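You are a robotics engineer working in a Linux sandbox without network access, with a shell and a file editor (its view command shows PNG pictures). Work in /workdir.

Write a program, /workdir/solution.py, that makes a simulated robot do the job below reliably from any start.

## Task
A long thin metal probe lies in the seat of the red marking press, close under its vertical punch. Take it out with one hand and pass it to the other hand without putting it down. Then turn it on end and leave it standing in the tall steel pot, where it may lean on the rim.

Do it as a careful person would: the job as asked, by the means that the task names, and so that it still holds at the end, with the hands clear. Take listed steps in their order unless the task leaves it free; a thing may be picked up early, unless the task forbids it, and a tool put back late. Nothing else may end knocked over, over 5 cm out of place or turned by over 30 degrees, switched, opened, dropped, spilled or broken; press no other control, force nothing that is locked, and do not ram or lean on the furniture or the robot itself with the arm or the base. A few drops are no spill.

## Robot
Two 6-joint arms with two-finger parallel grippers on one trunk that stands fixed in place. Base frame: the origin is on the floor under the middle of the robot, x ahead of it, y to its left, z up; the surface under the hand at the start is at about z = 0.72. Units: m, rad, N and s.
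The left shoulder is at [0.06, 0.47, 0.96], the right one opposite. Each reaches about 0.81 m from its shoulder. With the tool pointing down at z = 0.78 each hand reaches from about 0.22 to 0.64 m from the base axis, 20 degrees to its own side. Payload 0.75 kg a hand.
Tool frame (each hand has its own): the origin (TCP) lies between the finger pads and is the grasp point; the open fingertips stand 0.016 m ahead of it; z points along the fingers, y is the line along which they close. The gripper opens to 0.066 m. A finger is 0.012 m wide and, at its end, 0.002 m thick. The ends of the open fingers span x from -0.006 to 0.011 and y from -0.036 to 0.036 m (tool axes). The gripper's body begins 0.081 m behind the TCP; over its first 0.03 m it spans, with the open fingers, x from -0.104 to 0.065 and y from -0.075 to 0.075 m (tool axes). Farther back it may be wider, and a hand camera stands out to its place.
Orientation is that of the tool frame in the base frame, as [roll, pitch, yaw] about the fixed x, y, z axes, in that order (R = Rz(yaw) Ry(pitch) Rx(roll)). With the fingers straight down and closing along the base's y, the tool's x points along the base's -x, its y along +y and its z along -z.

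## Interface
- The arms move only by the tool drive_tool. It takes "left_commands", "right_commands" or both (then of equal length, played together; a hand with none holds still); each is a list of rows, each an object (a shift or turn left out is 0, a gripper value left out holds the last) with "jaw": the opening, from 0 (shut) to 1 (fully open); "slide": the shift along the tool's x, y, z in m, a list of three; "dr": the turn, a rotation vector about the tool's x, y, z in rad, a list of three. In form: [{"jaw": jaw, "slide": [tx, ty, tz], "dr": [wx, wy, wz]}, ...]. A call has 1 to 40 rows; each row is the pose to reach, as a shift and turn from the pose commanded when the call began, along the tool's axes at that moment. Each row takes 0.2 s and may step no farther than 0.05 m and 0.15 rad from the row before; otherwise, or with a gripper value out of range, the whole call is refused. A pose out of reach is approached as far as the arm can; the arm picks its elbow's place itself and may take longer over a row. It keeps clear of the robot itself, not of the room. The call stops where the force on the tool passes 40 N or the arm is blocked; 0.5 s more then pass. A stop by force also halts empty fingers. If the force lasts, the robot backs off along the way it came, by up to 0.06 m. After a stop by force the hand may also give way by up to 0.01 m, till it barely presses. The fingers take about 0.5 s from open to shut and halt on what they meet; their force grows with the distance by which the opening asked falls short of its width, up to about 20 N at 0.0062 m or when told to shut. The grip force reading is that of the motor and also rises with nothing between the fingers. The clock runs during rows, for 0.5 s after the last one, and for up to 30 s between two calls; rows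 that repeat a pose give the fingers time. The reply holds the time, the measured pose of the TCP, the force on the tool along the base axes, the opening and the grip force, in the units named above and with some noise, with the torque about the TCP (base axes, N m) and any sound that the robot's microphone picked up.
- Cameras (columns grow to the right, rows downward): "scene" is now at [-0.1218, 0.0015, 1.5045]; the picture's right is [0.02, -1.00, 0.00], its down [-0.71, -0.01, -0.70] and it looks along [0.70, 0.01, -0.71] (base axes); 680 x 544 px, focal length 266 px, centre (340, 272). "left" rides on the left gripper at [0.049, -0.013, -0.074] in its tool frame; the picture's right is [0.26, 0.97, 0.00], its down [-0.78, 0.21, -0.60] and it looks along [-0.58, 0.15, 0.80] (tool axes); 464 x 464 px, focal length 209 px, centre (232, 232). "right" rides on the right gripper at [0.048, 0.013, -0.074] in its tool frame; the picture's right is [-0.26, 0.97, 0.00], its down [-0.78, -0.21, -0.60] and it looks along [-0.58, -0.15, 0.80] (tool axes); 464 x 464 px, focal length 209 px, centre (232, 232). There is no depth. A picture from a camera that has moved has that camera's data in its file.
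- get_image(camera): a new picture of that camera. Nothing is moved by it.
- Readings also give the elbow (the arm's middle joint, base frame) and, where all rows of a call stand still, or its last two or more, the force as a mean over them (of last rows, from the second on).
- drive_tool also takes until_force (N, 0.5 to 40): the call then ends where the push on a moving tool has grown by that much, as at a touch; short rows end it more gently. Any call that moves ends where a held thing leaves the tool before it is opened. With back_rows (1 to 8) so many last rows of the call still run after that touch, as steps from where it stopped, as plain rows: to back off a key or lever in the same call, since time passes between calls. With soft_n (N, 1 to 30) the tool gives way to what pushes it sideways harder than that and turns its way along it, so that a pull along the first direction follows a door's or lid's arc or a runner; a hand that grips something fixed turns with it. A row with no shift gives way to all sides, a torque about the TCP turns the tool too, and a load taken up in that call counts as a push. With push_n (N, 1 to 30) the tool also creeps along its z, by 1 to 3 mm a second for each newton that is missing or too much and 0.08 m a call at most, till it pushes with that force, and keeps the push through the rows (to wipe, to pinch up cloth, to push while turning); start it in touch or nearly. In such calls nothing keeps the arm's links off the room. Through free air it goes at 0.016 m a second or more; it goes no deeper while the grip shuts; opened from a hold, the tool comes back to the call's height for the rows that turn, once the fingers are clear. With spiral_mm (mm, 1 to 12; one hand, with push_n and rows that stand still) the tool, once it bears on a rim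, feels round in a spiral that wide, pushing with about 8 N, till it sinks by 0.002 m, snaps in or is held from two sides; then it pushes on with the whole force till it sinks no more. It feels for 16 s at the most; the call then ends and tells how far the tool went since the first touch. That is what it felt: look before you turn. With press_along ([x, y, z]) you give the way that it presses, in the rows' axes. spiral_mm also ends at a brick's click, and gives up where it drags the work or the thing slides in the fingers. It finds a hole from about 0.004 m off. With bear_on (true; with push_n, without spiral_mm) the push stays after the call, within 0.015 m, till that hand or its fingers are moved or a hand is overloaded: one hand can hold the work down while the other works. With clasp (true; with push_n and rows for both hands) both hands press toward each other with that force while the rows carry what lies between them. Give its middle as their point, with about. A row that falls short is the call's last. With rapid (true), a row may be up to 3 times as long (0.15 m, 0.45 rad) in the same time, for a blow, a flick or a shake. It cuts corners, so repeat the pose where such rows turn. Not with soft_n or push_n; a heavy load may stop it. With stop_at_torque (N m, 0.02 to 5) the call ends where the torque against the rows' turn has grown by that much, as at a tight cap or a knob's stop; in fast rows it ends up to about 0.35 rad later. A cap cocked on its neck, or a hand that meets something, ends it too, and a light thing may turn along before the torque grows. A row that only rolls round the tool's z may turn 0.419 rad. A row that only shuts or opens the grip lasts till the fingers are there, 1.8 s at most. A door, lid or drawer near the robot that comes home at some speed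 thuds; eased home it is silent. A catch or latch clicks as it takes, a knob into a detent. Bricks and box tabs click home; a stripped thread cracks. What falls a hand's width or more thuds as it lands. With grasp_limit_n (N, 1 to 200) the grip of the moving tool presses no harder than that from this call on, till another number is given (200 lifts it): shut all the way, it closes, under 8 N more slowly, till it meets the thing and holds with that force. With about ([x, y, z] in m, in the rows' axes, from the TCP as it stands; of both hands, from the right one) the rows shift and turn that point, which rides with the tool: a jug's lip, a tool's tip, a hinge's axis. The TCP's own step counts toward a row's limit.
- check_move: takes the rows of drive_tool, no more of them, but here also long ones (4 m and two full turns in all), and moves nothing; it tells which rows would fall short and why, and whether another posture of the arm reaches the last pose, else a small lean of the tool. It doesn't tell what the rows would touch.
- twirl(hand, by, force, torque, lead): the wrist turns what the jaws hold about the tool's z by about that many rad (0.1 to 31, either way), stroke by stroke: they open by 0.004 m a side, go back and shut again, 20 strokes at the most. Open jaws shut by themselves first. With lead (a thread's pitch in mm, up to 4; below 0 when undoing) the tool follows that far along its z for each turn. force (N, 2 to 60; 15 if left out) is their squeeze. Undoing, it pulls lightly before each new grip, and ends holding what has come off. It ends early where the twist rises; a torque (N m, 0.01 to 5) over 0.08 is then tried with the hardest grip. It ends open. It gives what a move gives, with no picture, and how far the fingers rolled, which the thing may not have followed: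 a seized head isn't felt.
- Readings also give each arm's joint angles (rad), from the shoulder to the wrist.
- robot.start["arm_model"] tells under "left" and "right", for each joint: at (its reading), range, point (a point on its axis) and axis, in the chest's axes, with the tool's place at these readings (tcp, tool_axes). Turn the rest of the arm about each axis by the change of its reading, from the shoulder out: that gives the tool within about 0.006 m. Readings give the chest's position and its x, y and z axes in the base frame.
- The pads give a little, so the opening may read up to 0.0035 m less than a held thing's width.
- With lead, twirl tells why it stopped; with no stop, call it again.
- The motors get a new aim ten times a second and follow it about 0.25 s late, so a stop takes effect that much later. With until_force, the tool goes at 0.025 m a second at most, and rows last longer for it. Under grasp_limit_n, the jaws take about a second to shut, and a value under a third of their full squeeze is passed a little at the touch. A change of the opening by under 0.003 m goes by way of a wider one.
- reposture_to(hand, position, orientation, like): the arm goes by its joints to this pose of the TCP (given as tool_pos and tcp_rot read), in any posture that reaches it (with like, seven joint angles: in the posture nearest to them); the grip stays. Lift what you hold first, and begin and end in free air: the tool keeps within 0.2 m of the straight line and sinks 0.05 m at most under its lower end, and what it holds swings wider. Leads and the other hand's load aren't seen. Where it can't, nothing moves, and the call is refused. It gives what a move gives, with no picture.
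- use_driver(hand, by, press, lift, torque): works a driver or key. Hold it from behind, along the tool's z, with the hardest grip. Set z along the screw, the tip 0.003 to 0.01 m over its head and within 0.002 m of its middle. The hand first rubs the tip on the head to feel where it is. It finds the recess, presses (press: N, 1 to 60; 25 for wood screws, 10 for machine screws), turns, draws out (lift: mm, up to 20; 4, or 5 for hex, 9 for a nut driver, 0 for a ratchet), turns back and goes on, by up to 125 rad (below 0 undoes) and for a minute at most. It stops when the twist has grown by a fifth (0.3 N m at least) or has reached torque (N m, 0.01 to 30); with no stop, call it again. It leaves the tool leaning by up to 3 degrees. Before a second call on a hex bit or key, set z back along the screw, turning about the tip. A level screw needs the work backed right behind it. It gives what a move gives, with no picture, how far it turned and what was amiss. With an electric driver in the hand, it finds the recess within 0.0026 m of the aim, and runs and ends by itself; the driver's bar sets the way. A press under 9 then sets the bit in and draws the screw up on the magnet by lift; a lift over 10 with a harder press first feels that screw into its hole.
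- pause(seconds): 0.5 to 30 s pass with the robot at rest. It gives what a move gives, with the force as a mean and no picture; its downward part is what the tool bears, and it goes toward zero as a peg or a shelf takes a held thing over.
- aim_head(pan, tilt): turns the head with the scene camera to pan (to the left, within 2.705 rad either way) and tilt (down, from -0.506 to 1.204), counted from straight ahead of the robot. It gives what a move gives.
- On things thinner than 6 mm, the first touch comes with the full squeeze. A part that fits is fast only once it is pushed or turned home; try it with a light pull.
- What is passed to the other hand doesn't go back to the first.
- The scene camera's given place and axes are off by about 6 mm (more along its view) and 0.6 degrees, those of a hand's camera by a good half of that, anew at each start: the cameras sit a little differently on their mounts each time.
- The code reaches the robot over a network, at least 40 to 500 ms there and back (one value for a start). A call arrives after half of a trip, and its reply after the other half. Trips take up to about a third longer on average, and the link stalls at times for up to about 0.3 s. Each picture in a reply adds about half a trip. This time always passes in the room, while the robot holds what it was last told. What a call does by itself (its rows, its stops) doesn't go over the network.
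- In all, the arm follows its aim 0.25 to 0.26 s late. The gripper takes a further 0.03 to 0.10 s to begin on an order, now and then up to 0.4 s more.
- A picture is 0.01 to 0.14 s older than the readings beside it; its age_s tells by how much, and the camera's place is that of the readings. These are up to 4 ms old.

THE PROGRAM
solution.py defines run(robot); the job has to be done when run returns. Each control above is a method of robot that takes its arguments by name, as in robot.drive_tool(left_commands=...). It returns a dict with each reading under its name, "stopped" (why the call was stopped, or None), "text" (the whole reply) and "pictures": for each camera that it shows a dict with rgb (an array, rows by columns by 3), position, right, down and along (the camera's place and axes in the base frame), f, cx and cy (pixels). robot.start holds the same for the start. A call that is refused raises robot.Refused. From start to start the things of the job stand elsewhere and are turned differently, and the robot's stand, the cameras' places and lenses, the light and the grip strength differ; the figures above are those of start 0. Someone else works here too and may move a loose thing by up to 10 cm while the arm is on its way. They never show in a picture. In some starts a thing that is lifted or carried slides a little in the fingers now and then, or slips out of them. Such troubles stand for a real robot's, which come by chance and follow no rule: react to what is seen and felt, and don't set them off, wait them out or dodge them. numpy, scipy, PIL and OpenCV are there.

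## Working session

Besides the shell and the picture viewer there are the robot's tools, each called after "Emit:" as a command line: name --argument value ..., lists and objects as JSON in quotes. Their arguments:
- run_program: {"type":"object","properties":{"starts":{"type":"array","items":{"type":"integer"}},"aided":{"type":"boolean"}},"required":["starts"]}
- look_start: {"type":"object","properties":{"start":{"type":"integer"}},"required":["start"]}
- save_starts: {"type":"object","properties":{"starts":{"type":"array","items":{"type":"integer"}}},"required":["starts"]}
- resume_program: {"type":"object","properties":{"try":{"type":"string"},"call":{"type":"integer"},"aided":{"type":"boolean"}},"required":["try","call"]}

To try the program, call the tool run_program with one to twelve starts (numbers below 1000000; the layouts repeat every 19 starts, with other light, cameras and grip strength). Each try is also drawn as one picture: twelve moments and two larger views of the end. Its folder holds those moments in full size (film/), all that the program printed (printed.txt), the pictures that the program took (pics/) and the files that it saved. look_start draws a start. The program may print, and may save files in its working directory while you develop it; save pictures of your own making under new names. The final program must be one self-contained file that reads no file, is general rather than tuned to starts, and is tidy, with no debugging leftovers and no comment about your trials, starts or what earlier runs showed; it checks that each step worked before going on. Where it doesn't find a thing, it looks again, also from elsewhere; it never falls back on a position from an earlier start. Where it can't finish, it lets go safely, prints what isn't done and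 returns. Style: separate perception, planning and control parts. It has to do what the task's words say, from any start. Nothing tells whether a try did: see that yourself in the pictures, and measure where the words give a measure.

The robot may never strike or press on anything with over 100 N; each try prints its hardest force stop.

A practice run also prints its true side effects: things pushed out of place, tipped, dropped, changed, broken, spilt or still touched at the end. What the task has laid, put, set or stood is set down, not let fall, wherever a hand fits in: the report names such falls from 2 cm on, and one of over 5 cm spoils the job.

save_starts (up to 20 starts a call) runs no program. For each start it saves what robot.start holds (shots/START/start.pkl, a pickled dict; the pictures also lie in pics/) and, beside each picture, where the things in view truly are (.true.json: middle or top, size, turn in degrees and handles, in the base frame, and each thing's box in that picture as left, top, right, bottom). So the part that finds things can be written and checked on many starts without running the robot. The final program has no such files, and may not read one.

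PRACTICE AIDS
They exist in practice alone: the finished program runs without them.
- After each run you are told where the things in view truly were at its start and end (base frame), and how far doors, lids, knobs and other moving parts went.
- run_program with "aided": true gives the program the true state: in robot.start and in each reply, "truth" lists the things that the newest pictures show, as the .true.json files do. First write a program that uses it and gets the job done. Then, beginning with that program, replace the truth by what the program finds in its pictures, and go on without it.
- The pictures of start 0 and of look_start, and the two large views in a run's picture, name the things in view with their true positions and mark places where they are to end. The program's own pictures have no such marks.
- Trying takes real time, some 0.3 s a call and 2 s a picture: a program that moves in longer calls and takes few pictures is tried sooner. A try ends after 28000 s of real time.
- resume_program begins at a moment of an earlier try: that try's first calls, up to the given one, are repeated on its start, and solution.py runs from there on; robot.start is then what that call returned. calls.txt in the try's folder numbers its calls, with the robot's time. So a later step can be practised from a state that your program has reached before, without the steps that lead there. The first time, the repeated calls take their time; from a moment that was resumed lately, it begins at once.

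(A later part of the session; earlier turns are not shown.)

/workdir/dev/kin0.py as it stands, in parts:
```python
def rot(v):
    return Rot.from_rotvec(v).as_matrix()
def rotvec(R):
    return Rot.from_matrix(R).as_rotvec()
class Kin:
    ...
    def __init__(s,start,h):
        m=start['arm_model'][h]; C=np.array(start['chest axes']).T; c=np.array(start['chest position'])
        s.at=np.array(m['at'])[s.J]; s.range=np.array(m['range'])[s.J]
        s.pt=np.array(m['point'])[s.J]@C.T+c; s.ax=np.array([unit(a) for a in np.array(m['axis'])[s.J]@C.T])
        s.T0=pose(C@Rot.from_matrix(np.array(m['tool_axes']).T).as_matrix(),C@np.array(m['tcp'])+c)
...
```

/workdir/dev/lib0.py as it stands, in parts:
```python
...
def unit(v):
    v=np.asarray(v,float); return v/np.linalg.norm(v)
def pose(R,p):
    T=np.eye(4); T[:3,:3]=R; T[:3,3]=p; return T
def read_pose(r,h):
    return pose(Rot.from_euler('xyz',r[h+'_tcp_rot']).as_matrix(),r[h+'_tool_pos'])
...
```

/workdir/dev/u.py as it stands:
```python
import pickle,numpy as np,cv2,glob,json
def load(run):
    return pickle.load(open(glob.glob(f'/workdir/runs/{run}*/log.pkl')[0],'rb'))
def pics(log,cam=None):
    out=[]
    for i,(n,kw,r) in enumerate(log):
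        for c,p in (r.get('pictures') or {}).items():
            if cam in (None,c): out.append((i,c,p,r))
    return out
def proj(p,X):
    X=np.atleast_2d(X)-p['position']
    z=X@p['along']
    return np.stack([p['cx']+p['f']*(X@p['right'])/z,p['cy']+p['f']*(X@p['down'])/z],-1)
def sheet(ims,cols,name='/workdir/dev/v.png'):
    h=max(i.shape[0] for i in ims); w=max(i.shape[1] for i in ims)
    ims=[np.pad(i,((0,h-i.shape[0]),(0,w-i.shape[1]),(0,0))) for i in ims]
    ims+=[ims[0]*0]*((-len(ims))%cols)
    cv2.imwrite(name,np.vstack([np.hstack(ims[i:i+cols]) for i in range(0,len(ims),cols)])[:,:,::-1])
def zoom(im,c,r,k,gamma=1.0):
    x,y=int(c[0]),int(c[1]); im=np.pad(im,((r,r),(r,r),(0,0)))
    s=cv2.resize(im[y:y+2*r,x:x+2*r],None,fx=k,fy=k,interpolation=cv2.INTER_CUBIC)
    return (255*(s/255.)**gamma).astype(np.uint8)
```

View /workdir/dev/v.png

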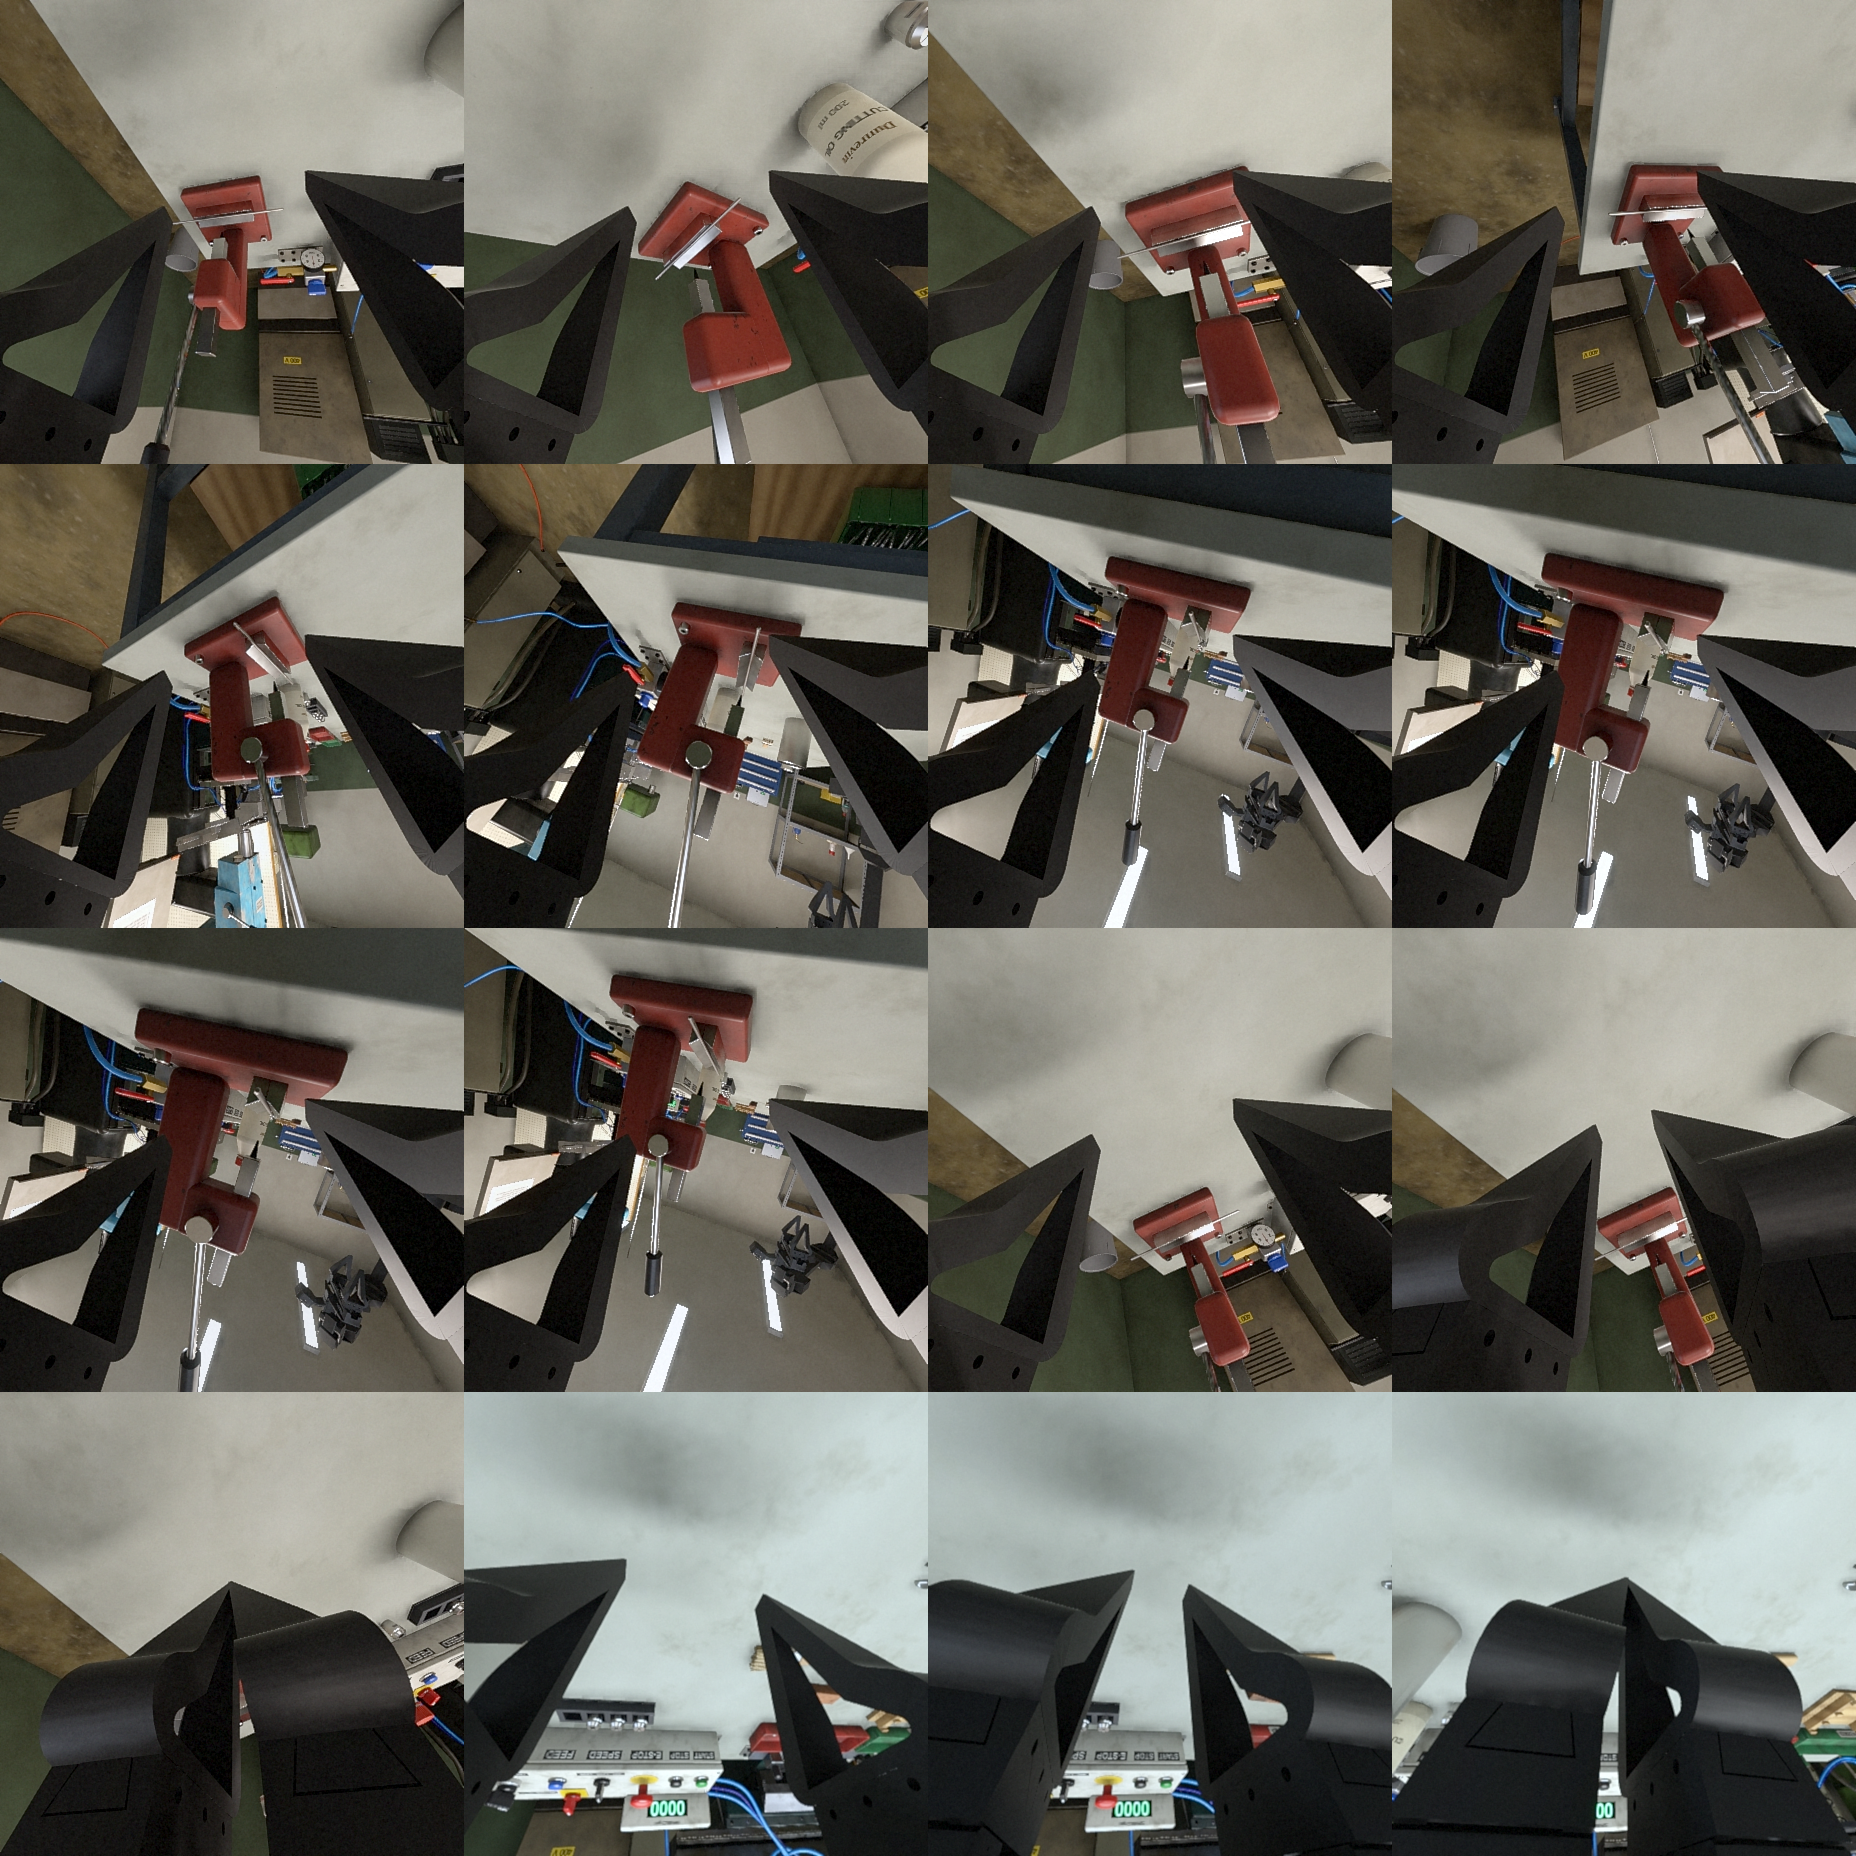

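```bash
cd /workdir/dev; cat > press0.py <<'EOF'
exec(open('/workdir/dev/lib0.py').read()); exec(open('/workdir/dev/kin0.py').read())
from u import *
import itertools
from scipy.optimize import least_squares
from scipy import ndimage as ndi
CORN=np.array(list(itertools.product([0,1],repeat=3)))
def corners(b):
    lo,hi,r=b; lo=np.array(lo)+r; hi=np.array(hi)-r
    return lo+CORN*(hi-lo)
def parts(m):
    return [((m[0],-m[2],-0.042),(m[1],m[2],m[3]),m[4]),((m[5],-m[7],-0.03),(m[6],m[7],m[8]),m[9]),((m[10],-m[11],m[12]),(m[5]+0.02,m[11],m[13]),m[14])]
M0=np.array([-0.04,0.105,0.068,-0.018,0.004, 0.035,0.08,0.02,0.16,0.006, -0.022,0.022,0.095,0.16,0.006])
OCC=[((-0.014,-0.051,-0.018),(0.014,0.051,0.006),0),((-0.009,-0.009,0.05),(0.009,0.009,0.22),0),((0.012,-0.042,0.115),(0.038,-0.02,0.141),0)]
def camT(p): return pose(Rot.from_matrix(np.column_stack([p['right'],p['down'],p['along']])).as_matrix(),p['position'])
def px(p,T,X):  # T: model->camera
    Y=X@T[:3,:3].T+T[:3,3]; return Y[...,:2]/Y[...,2:]*p['f']+[p['cx']-.5,p['cy']-.5]
def redness(rgb):
    f=cv2.GaussianBlur(rgb.astype(np.float32),(0,0),0.7)
    return (f[...,0]-np.maximum(f[...,1],f[...,2]))/(f[...,0]+np.maximum(f[...,1],f[...,2])+12)
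def edges(p,T,b):
    C=corners(b); h=cv2.convexHull(px(p,T,C).astype(np.float32),returnPoints=False)[:,0]
    return list(zip(h,np.roll(h,-1)))
def contour_pts(T,b,i,j,t):
    C=corners(b); eye=-T[:3,:3].T@T[:3,3]
    n=unit(np.cross(C[i]-eye,C[j]-eye)); n*=np.sign(n@(C[i]-C.mean(0)))
    return C[i]+t[:,None]*(C[j]-C[i])+n*b[2],n
def hull(p,T,b):
    P=np.vstack([contour_pts(T,b,i,j,np.array([0,1.]))[0] for i,j in edges(p,T,b)])
    return cv2.convexHull(px(p,T,P).astype(np.float32))[:,0]
def inside(H,U,margin):
    d=np.roll(H,-1,0)-H; n=np.stack([d[:,1],-d[:,0]],1); n/=np.linalg.norm(n,axis=1,keepdims=True)+1e-9
    n*=np.sign(np.sum(n*(H-H.mean(0)),1))[:,None]
    return (np.einsum('kij,ij->ki',U[:,None]-H,n)<margin).all(1)
def measure(p,T,B,red,reach):
    H=[hull(p,T,b) for b in B+OCC]; out=[]
    s=np.arange(-reach-3,reach+3.01,0.5); img=p['rgb'].astype(np.float32)
    for k,b in enumerate(B):
        U0=px(p,T,corners(b))
        for i,j in edges(p,T,b):
            n=int(np.linalg.norm(U0[i]-U0[j])/3)
            if n<1: continue
            t=(np.arange(n)+.5)/n; X,n3=contour_pts(T,b,i,j,t); U=px(p,T,X)
            d=unit(U0[j]-U0[i]); N=np.array([d[1],-d[0]]); N*=np.sign(N@(U0[i]-U0.mean(0)))
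            ok=np.ones(n,bool)
            for l,h in enumerate(H):
                if l!=k: ok&=~inside(h,U,2)
            S=U[:,None]+s[None,:,None]*N
            ok&=((S>0)&(S<463)).all((1,2))
            if not ok.any(): continue
            S=S[ok].astype(np.float32); t=t[ok]; U=U[ok]
            r=cv2.remap(red,S[...,0],S[...,1],cv2.INTER_LINEAR); c=cv2.remap(img,S[...,0],S[...,1],cv2.INTER_LINEAR)
            keep=[];off=[]
            for a in range(len(t)):
                m=r[a]>0.24
                cand=[e for e in np.nonzero(m[:-1]&~m[1:])[0] if 6<=e<len(s)-7 and m[e-4:e].all() and not m[e+1:e+6].any()]
                if not cand: continue
                e=min(cand,key=lambda e:abs(s[e]))
                ci,co=c[a,e-3],c[a,e+5]
                if co.max()<38: continue
                w=(c[a,e-3:e+6]-ci)@(co-ci)/((co-ci)@(co-ci))
                keep.append(a); off.append(s[e+5]+.25-0.5*np.clip(w,0,1).sum())
            if keep: out.append((k,i,j,t[keep],U[keep]+np.array(off)[:,None]*N,N))
    return out
def resid(p,T,B,meas):
    return np.concatenate([(px(p,T,contour_pts(T,B[k],i,j,t)[0])-V)@N for k,i,j,t,V,N in meas])
def step(T,d): return T@pose(rot(d[:3]),d[3:])
def coarse(p,T,B,red):
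    best=None; m=np.pad((red>0.24).astype(np.float32),60)
    for a in np.radians([-8,-4,0,4,8]):
        Ta=pose(rot([0,0,a]),[0,0,0])@T; t=np.zeros(red.shape,np.float32)
        for b in B: cv2.fillConvexPoly(t,hull(p,Ta,b).round().astype(np.int32),1)
        sc=cv2.matchTemplate(m,t,cv2.TM_CCORR); _,v,_,l=cv2.minMaxLoc(sc)
        if best is None or v>best[0]: best=(v,Ta,np.array(l)-60)
    v,Ta,l=best
    return pose(rot([-l[1]/p['f'],l[0]/p['f'],0]),[0,0,0])@Ta
def fit(p,T,B,red,reaches=(20,15,10,6,4,3)):
    for reach in reaches:
        meas=measure(p,T,B,red,reach)
        s=least_squares(lambda d:np.r_[resid(p,step(T,d),B,meas),d[:3]/0.05,d[3:]/0.01],np.zeros(6),loss='cauchy',f_scale=max(1,reach/5),x_scale=[1,1,1,.1,.1,.1])
        T=step(T,s.x)
    return T,meas
def draw(p,T,B,meas=()):
    im=(255*(p['rgb']/255.)**0.7).astype(np.uint8); im=cv2.resize(im,None,fx=2,fy=2)
    for b in B: cv2.polylines(im,[(hull(p,T,b)*2+.5).round().astype(np.int32)],True,(0,255,0),1)
    for m in meas:
        for v in m[4]: cv2.circle(im,tuple((v*2+.5).round().astype(int)),1,(255,255,0),-1)
    for u in px(p,T,np.array([[0,-.0995,0],[0,.0995,0],[0,0,.033]])): cv2.circle(im,tuple((u*2+.5).round().astype(int)),4,(0,255,255),1)
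    return im
EOF
cat > fitm.py <<'EOF'
exec(open('press0.py').read())
V=[]
for run,sl in(('002',slice(1,8)),('003',slice(1,12))):
    L=load(run)
    for i,c,p,r in pics(L,'right')[sl]: V.append((p,L[i-1][2]))
W=pose(np.eye(3),[0.63,-0.185,0.762]); m=M0.copy()
reds=[redness(p['rgb']) for p,_ in V]
Ts=[fit(p,coarse(p,np.linalg.inv(camT(p))@W,parts(m),red),parts(m),red)[0] for (p,_),red in zip(V,reds)]
# anchors: hand-picked points that fix the origin and scale
anch={1:((260,235),(0,0),[((0,-.0995,0),(117,542)),((0,0,.033),(472,553))]),2:((275,225),(800,0),[((0,-.0995,0),(820,545)),((0,0,.033),(1247,572))]),
5:((260,225),(0,800),[((0,-.0995,0),(345,947)),((0,.0995,0),(493,1318)),((0,0,.033),(390,1310))]),6:((265,225),(800,800),[((0,-.0995,0),(1124,1015)),((0,.0995,0),(1288,1385)),((0,0,.033),(1180,1393))])}
anch[8]=(None,None,[((0,-.0995,0),(656-464,278)),((0,.0995,0),(739-464,199))])
anch[7]=(None,None,[((0,.0995,0),(283,209))])
from scipy.sparse import lil_matrix
for it,reach in enumerate((12,8,6,4,3,3)):
    meas=[measure(p,T,parts(m),red,reach) for (p,_),T,red in zip(V,Ts,reds)]
    def res(x,split=False):
        B=parts(m+x[:15]); o=[]
        for k,((p,_),T,me) in enumerate(zip(V,Ts,meas)):
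            T=step(T,x[15+6*k:21+6*k]); r=[resid(p,T,B,me)]
            if k in anch:
                c,o0,pts=anch[k]
                for X,q in pts:
                    q=np.array(q) if c is None else np.array(c)-100+(np.array(q)-o0+.5)/4-.5
                    r+= [px(p,T,np.array(X,float))-q]*10
            o.append(np.concatenate(r))
        return o if split else np.concatenate(o+[x[:15]/0.01])
    x0=np.zeros(15+6*len(V)); o=res(x0,True); S=lil_matrix((sum(map(len,o))+15,len(x0))); S[:,:15]=1; a=0
    for k,r in enumerate(o): S[a:a+len(r),15+6*k:21+6*k]=1; a+=len(r)
    s=least_squares(res,x0,loss='cauchy',f_scale=max(.7,reach/5),jac_sparsity=S,x_scale='jac',max_nfev=25)
    m=m+s.x[:15]; Ts=[step(T,s.x[15+6*k:21+6*k]) for k,T in enumerate(Ts)]
    print(it,np.round(m,4),np.median(np.abs(s.fun)))
pickle.dump((m,Ts),open('fitm.pkl','wb'))
for (p,r),T in zip(V,Ts):
    Cr=camT(p); Ct=W@np.linalg.inv(T); Tr=read_pose(r,'right'); Tt=Ct@np.linalg.inv(Cr)@Tr
    e=np.degrees(rotvec(Tt[:3,:3]@Tr[:3,:3].T))
    print('base',np.round(e,1),'tool',np.round(Tr[:3,:3].T@e,1),'tcp',np.round((Tt-Tr)[:3,3]*1e3),'tcp tool',np.round(Tr[:3,:3].T@(Tt-Tr)[:3,3]*1e3),r['right_joint angles'])
sheet([draw(V[k][0],Ts[k],parts(m),meas[k])[200:700,250:750] for k in (1,2,4,5,6,7,8,10,12,13,15,16)],4)
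EOF
time python3 fitm.py
```

```text
0 [-0.0414  0.106   0.0676 -0.0183  0.0033  0.0384  0.0839  0.0201  0.1576
  0.0049 -0.0221  0.0215  0.0981  0.1578  0.0069] 0.5004432111451246
1 [-0.0422  0.1086  0.0679 -0.0187  0.0029  0.0402  0.0855  0.0203  0.1569
  0.0038 -0.0211  0.0215  0.0984  0.1574  0.0067] 0.39634947277322663
2 [-0.0423  0.1096  0.0682 -0.0187  0.0026  0.0411  0.0862  0.0203  0.1566
  0.003  -0.0205  0.0213  0.0979  0.1571  0.0066] 0.33110355650274015
3 [-0.0423  0.1103  0.0684 -0.0188  0.0025  0.0413  0.0865  0.0202  0.1563
  0.0027 -0.0203  0.0213  0.0976  0.1573  0.0066] 0.2809575678210564
4 [-0.0424  0.1104  0.0685 -0.0189  0.0024  0.0415  0.0865  0.0202  0.1565
  0.0021 -0.0202  0.0214  0.0975  0.1574  0.0068] 0.2509224117181076
5 [-0.0423  0.1103  0.0686 -0.019   0.0022  0.0418  0.0866  0.0202  0.1564
  0.0017 -0.02    0.0214  0.0976  0.1574  0.007 ] 0.2463981260172926
base [ 3.3  0.4 -3. ] tool [-2.3  0.4  3.9] tcp [ -4.  -4. -15.] tcp tool [ 8. -4. 13.] [0.726, 0.241, 0.0, 1.74, -0.234, 0.942, 0.843]
base [ 3.5  1.1 -3. ] tool [-2.7  1.1  3.8] tcp [ 1. -7. -8.] tcp tool [ 1. -8.  8.] [0.621, 0.583, 0.0, 1.478, -0.18, 0.888, 0.723]
base [ 3.1  1.7 -4. ] tool [-0.5  1.6  5.1] tcp [  2. -13.  -6.] tcp tool [  1. -13.   6.] [0.66, 0.642, 0.0, 1.641, -0.7, 0.508, 1.225]
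base [ 3.5  3.4 -3.9] tool [-0.8  2.1  5.8] tcp [  8. -22.   3.] tcp tool [-11. -20.  -4.] [0.377, 0.52, 0.0, 1.944, 0.445, 0.129, 0.021]
base [ 0.4  2.7 -2.9] tool [-0.9  1.6  3.5] tcp [ 13. -22.  14.] tcp tool [ 12. -23. -14.] [0.183, 0.482, 0.0, 1.95, 1.478, 0.358, -2.59]
base [-16.2   8.9 -12.9] tool [-7.4 20.8  4.4] tcp [ 4. 29. 55.] tcp tool [-45. -36. -24.] [0.185, 0.613, 0.0, 1.763, 1.421, 0.358, -2.812]
base [-3.9  1.3 -7. ] tool [0.3 7.3 3.5] tcp [ 5.  1. 19.] tcp tool [ -6. -16. -10.] [0.222, 0.724, 0.0, 1.644, 1.41, 0.337, -2.786]
base [ 2.8  2.  -1.7] tool [-2.4  2.3  2.1] tcp [ -3.  -4. -13.] tcp tool [ 7. -2. 13.] [0.883, 0.63, 0.0, 1.03, -0.34, 1.45, 0.887]
base [ 2.6  2.3 -1.6] tool [0.2 3.2 2.1] tcp [  1.  -2. -11.] tcp tool [ 2. -2. 10.] [0.871, 1.19, 0.0, 0.276, -0.407, 1.56, 1.543]
base [ 3.5  0.8 -3.1] tool [-2.3  0.9  4. ] tcp [  1.  -8. -10.] tcp tool [ 2. -8. 10.] [0.644, 0.56, 0.0, 1.522, -0.271, 0.833, 0.801]
base [ 1.6  2.4 -1.1] tool [-2.   1.1  2.1] tcp [12. -9. 14.] tcp tool [-11. -13. -13.] [0.244, 0.33, 0.0, 1.843, 0.34, 0.668, -0.513]
base [ 3.2  0.6 -3. ] tool [ 0.1 -2.7  3.5] tcp [ 9. -7. 11.] tcp tool [ -1. -12. -11.] [0.044, 0.545, 0.0, 1.459, 0.503, 0.965, -1.504]
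base [-16.6   2.1  -1.1] tool [-7.4 14.8 -3. ] tcp [13. 35. 71.] tcp tool [-53. -49. -36.] [0.002, 0.728, 0.0, 1.262, 0.691, 0.927, -2.239]
base [ 7.6 -1.6 -8.8] tool [10.6 -2.2  4.5] tcp [  4.  29. -15.] tcp tool [-2.  4. 32.] [-0.155, 0.92, 0.0, 1.379, 1.29, 1.171, -2.8]
base [14.4  0.9 -6.1] tool [10.1 -9.6  7.1] tcp [11. 16. -8.] tcp tool [ 3. -6. 20.] [-0.061, 0.965, 0.0, 1.36, 1.354, 1.105, -2.794]
base [  9.9   0.1 -25.9] tool [23.5  3.9 14.2] tcp [-23.  40.   9.] tcp tool [-37.  16.  25.] [-0.009, 0.988, 0.0, 1.328, 1.381, 1.068, -2.775]
base [ 7.  -1.1 -6. ] tool [ 7.9 -3.4  3.5] tcp [ 13.  13. -17.] tcp tool [11. -3. 22.] [-0.171, 0.726, 0.0, 1.62, 1.292, 1.18, -2.812]
base [ 2.7  1.6 -4.2] tool [-1.7  0.7  4.9] tcp [ 4. -6. -8.] tcp tool [-3. -7.  7.] [0.838, 0.276, 0.0, 1.965, -0.033, 0.616, 0.881]
real	0m36.127s
user	0m35.196s
sys	0m0.406s
```

View /workdir/dev/v.png

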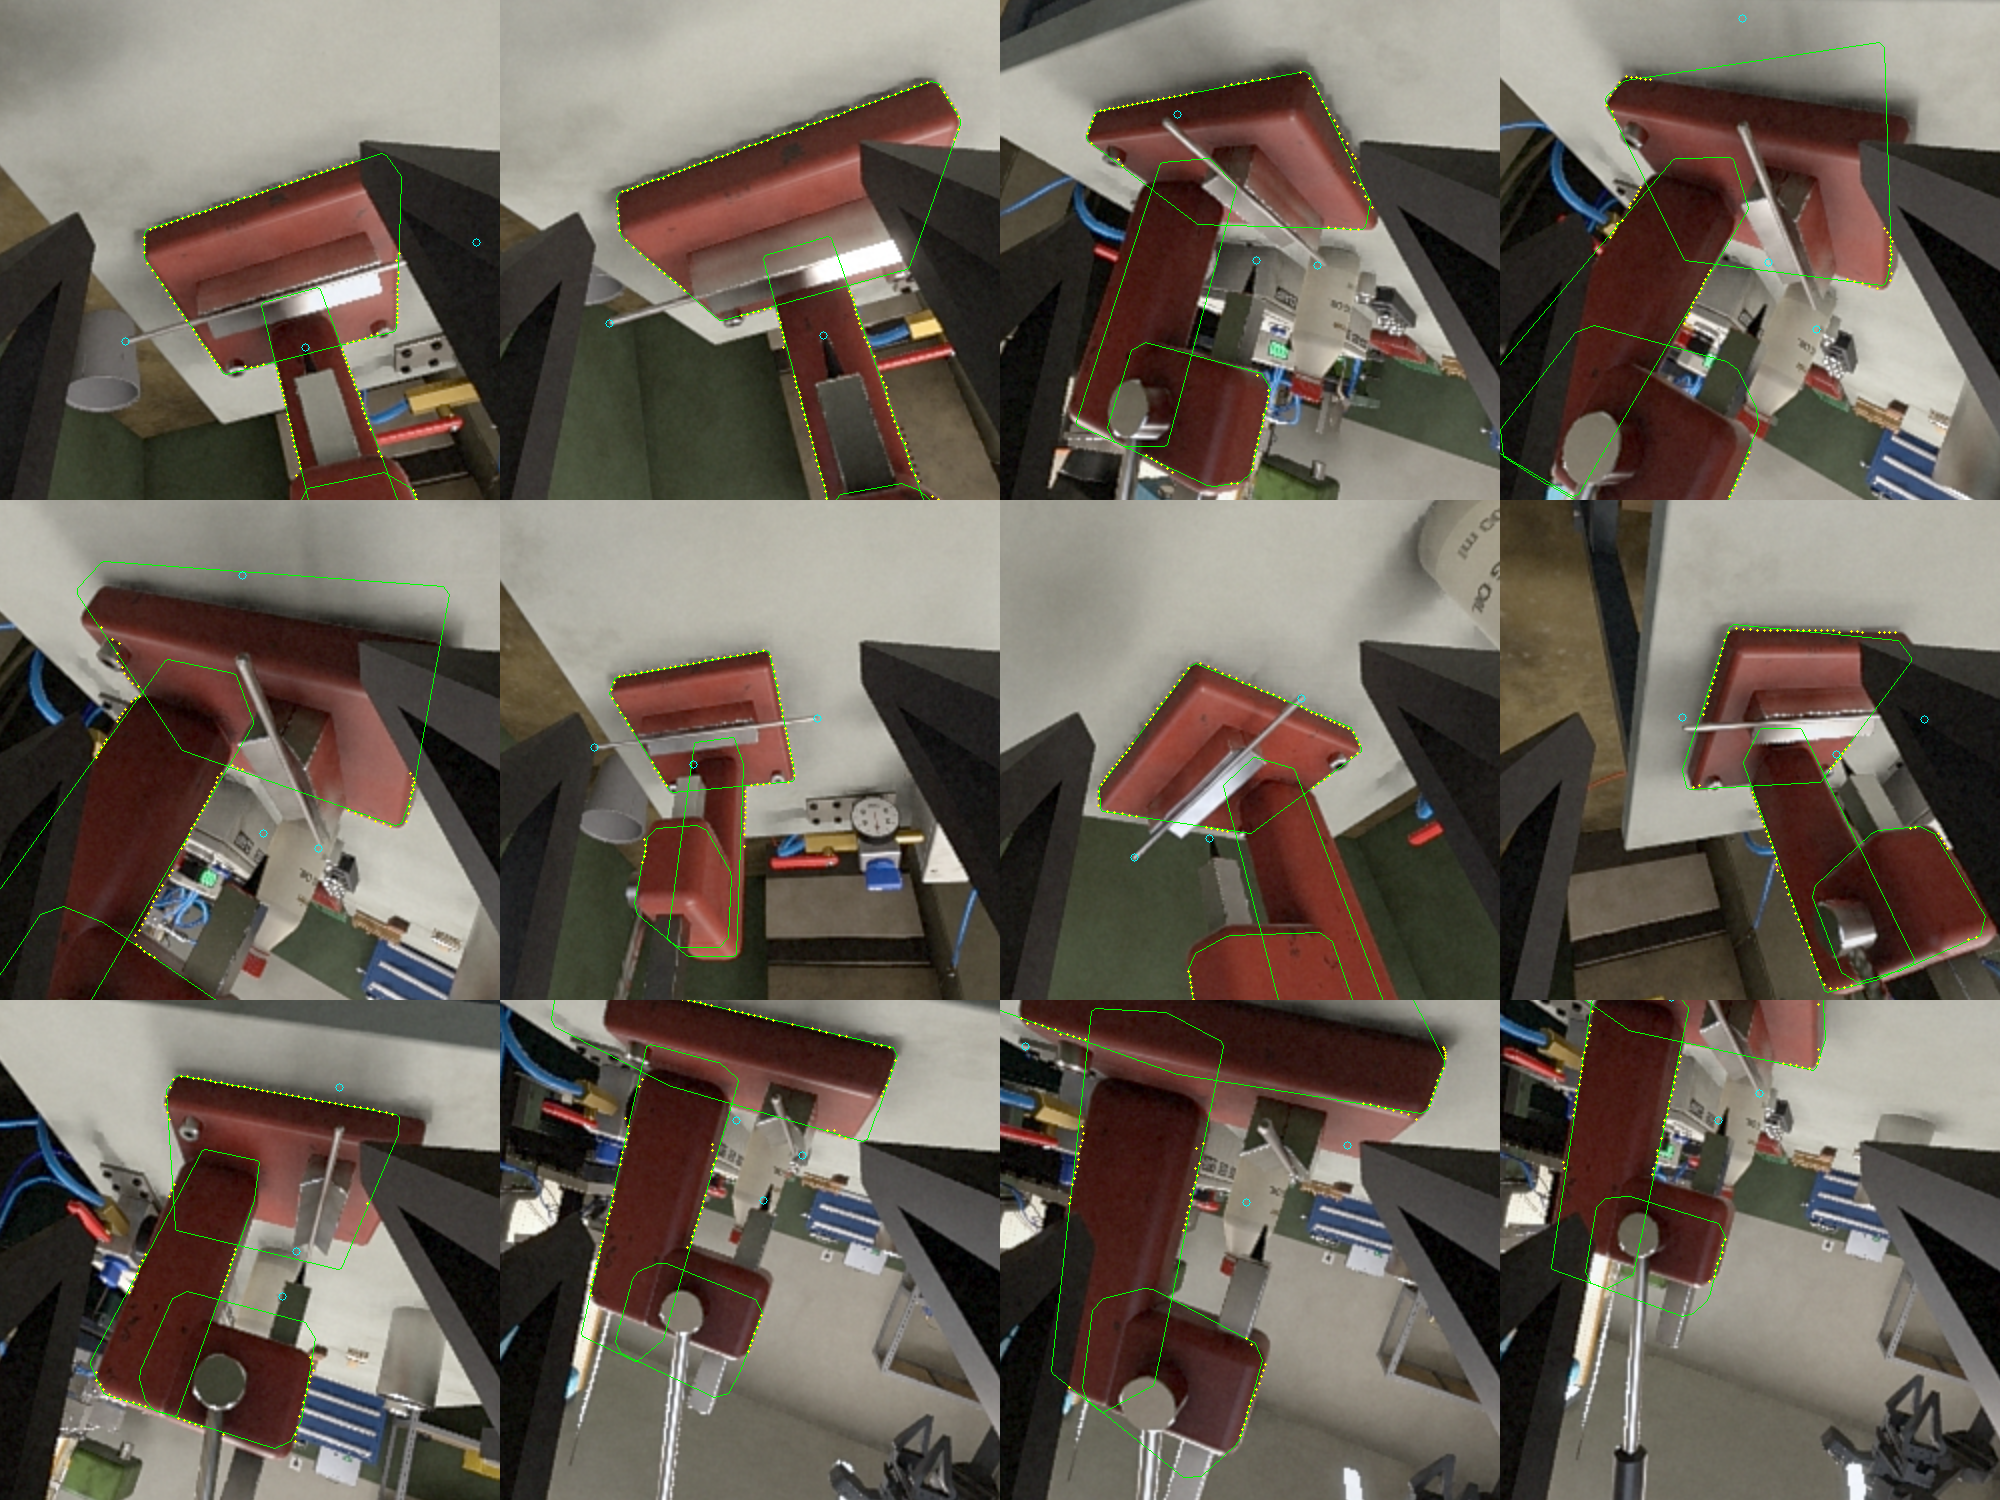

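```bash
cd /workdir/dev; cat > t2.py <<'EOF'
exec(open('press0.py').read())
L=load('002'); P=pics(L,'right'); D=pickle.load(open('ba0.pkl','rb'))
W=pose(np.eye(3),[0.63,-0.185,0.762])
ims=[]
for j in (6,7):
    p=P[j][2]; C=camT(p); C=pose(rot(D[j][:3])@C[:3,:3],C[:3,3]+D[j][3:]); T=np.linalg.inv(C)@W
    for v in (-0.02,):
        uu,ww=np.meshgrid(np.arange(0.14,-0.06,-0.00025),np.arange(0.2,-0.06,-0.00025))
        U=px(p,T,np.stack([uu,0*uu+v,ww],-1)).astype(np.float32)
        im=(255*(cv2.remap(p['rgb'],U[...,0],U[...,1],cv2.INTER_CUBIC)/255.)**.6).astype(np.uint8)
        for k in range(0,800,80): im[::4,k]=(0,255,0); cv2.putText(im,str(140-k//4),(k,12),0,.4,(255,255,0))
        for k in range(0,1040,80): im[k,::4]=(0,255,0); cv2.putText(im,str(200-k//4),(0,k),0,.4,(255,255,0))
        ims.append(im)
sheet(ims,2)
EOF
python3 t2.py
```

```text
(no output)
```

View /workdir/dev/v.png

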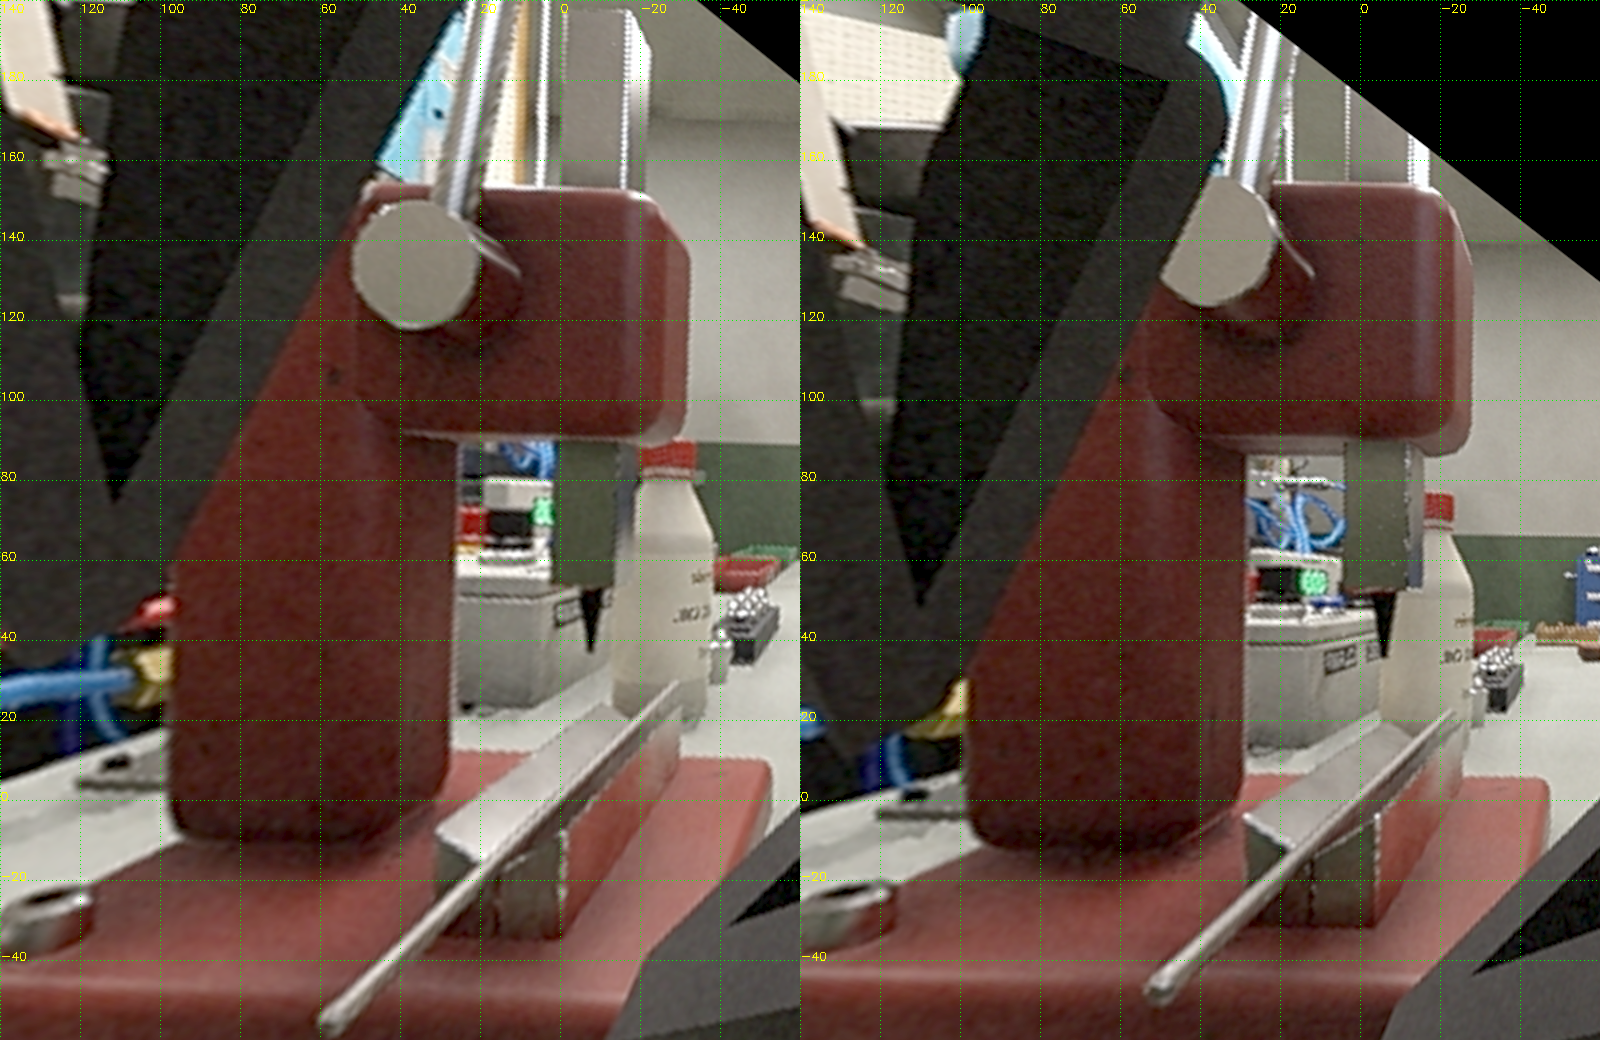

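```bash
cd /workdir/dev; python3 - <<'EOF'
s=open('press0.py').read()
s=s.replace("M0=np.array([-0.04,0.105,0.068,-0.018,0.004, 0.035,0.08,0.02,0.16,0.006, -0.022,0.022,0.095,0.16,0.006])","M0=np.array([-0.043,0.105,0.068,-0.018,0.004, 0.043,0.098,0.02,0.154,0.007, -0.022,0.021,0.092,0.154,0.007])")
open('press0.py','w').write(s)
s=open('fitm.py').read()
s=s.replace("Ts=[fit(p,coarse(p,np.linalg.inv(camT(p))@W,parts(m),red),parts(m),red)[0] for (p,_),red in zip(V,reds)]",
"""def init(p,r):
    Tr=read_pose(r,'right'); Tt=pose(rot(np.radians([3.3,1,-3.8]))@Tr[:3,:3],Tr[:3,3]+[0.004,-0.01,0])
    return np.linalg.inv(Tt@np.linalg.inv(Tr)@camT(p))@W
Ts=[fit(p,init(p,r),parts(m),red,(14,12,10,8,6))[0] for (p,r),red in zip(V,reds)]""")
s=s.replace("x_scale='jac',max_nfev=25","x_scale='jac',max_nfev=40,tr_options=dict(atol=1e-9,btol=1e-9)")
open('fitm.py','w').write(s)
EOF
time python3 fitm.py
```

```text
0 [-0.0433  0.1084  0.0695 -0.0194  0.005   0.0472  0.1018  0.021   0.1536
  0.007  -0.0193  0.0213  0.0952  0.1548  0.0076] 0.3437052857322267
1 [-0.0431  0.1089  0.0694 -0.0192  0.0045  0.0474  0.1026  0.0211  0.1541
  0.0078 -0.0192  0.0214  0.0952  0.155   0.007 ] 0.3137022827802021
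2 [-0.0431  0.1093  0.0693 -0.0191  0.0039  0.0474  0.1033  0.0212  0.1545
  0.0085 -0.0195  0.0215  0.0953  0.1553  0.0071] 0.2769784799600886
3 [-0.0431  0.1095  0.0692 -0.0189  0.0036  0.0472  0.104   0.0213  0.1551
  0.0096 -0.0199  0.0215  0.0948  0.1555  0.0075] 0.23298642426073166
4 [-0.0432  0.1096  0.0691 -0.0188  0.0033  0.0472  0.1046  0.0214  0.1556
  0.0103 -0.0201  0.0216  0.0947  0.1557  0.008 ] 0.19479685485682938
5 [-0.0432  0.1097  0.0692 -0.0187  0.0032  0.0471  0.105   0.0214  0.1559
  0.0107 -0.0203  0.0217  0.0947  0.1559  0.0085] 0.19423241370225192
base [ 3.3  1.  -3.2] tool [-2.2  0.9  4. ] tcp [ -4.  -4. -11.] tcp tool [ 7. -4. 10.] [0.726, 0.241, 0.0, 1.74, -0.234, 0.942, 0.843]
base [ 3.5  1.3 -3. ] tool [-2.7  1.3  3.8] tcp [ 0. -8. -7.] tcp tool [ 1. -8.  7.] [0.621, 0.583, 0.0, 1.478, -0.18, 0.888, 0.723]
base [ 3.1  1.9 -4.1] tool [-0.5  1.8  5.1] tcp [  1. -13.  -6.] tcp tool [  2. -13.   5.] [0.66, 0.642, 0.0, 1.641, -0.7, 0.508, 1.225]
base [ 2.9  1.9 -4.6] tool [-0.2  0.5  5.7] tcp [  4. -21.   3.] tcp tool [ -8. -19.  -6.] [0.377, 0.52, 0.0, 1.944, 0.445, 0.129, 0.021]
base [ 2.1  1.1 -4.7] tool [1.6 0.5 5. ] tcp [  9. -18.   6.] tcp tool [ 13. -15.  -8.] [0.183, 0.482, 0.0, 1.95, 1.478, 0.358, -2.59]
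base [ 2.5  0.8 -5.3] tool [1.9 1.2 5.5] tcp [  9. -16.   4.] tcp tool [15. -9. -5.] [0.185, 0.613, 0.0, 1.763, 1.421, 0.358, -2.812]
base [ 2.8  0.8 -5.3] tool [2.  0.9 5.6] tcp [  9. -16.   3.] tcp tool [16. -9. -4.] [0.222, 0.724, 0.0, 1.644, 1.41, 0.337, -2.786]
base [ 2.8  2.5 -1.6] tool [-2.4  2.8  1.8] tcp [ -3.  -4. -10.] tcp tool [ 6. -2.  9.] [0.883, 0.63, 0.0, 1.03, -0.34, 1.45, 0.887]
base [ 2.7  2.4 -1.6] tool [0.2 3.4 2.1] tcp [  2.  -3. -11.] tcp tool [ 2. -3. 12.] [0.871, 1.19, 0.0, 0.276, -0.407, 1.56, 1.543]
base [ 3.5  1.3 -3.1] tool [-2.4  1.3  4. ] tcp [ 0. -8. -7.] tcp tool [ 2. -8.  7.] [0.644, 0.56, 0.0, 1.522, -0.271, 0.833, 0.801]
base [ 3.5  0.5 -4.2] tool [-1.6 -1.8  4.9] tcp [ 3. -6.  4.] tcp tool [-1. -7. -4.] [0.244, 0.33, 0.0, 1.843, 0.34, 0.668, -0.513]
base [ 4.   0.3 -3.3] tool [ 0.3 -3.4  3.8] tcp [ 8. -7.  7.] tcp tool [  1. -10.  -7.] [0.044, 0.545, 0.0, 1.459, 0.503, 0.965, -1.504]
base [ 3.5  0.2 -3. ] tool [ 2.3 -1.8  3.6] tcp [10. -9. 10.] tcp tool [  7. -12.  -9.] [0.002, 0.728, 0.0, 1.262, 0.691, 0.927, -2.239]
base [ 3.3 -0.5 -4.5] tool [ 5.  -0.7  2.5] tcp [ 15. -14.   9.] tcp tool [  7. -18. -12.] [-0.155, 0.92, 0.0, 1.379, 1.29, 1.171, -2.8]
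base [ 4.1 -4.3 -8.6] tool [10.4  0.6  1.2] tcp [ 4. -7.  0.] tcp tool [ 5. -4. -5.] [-0.061, 0.965, 0.0, 1.36, 1.354, 1.105, -2.794]
base [ 7.2 -4.4 -8. ] tool [11.2 -2.4  1.6] tcp [  7. -12.  -9.] tcp tool [16. -1. -4.] [-0.009, 0.988, 0.0, 1.328, 1.381, 1.068, -2.775]
base [ 2.7 -0.6 -5.2] tool [ 5.3 -0.   2.5] tcp [ 12. -15.  11.] tcp tool [  4. -16. -15.] [-0.171, 0.726, 0.0, 1.62, 1.292, 1.18, -2.812]
base [ 2.5  2.  -3.9] tool [-1.6  1.2  4.7] tcp [ 2. -6. -4.] tcp tool [-1. -7.  3.] [0.838, 0.276, 0.0, 1.965, -0.033, 0.616, 0.881]
real	0m54.327s
user	0m54.089s
sys	0m0.109s
```

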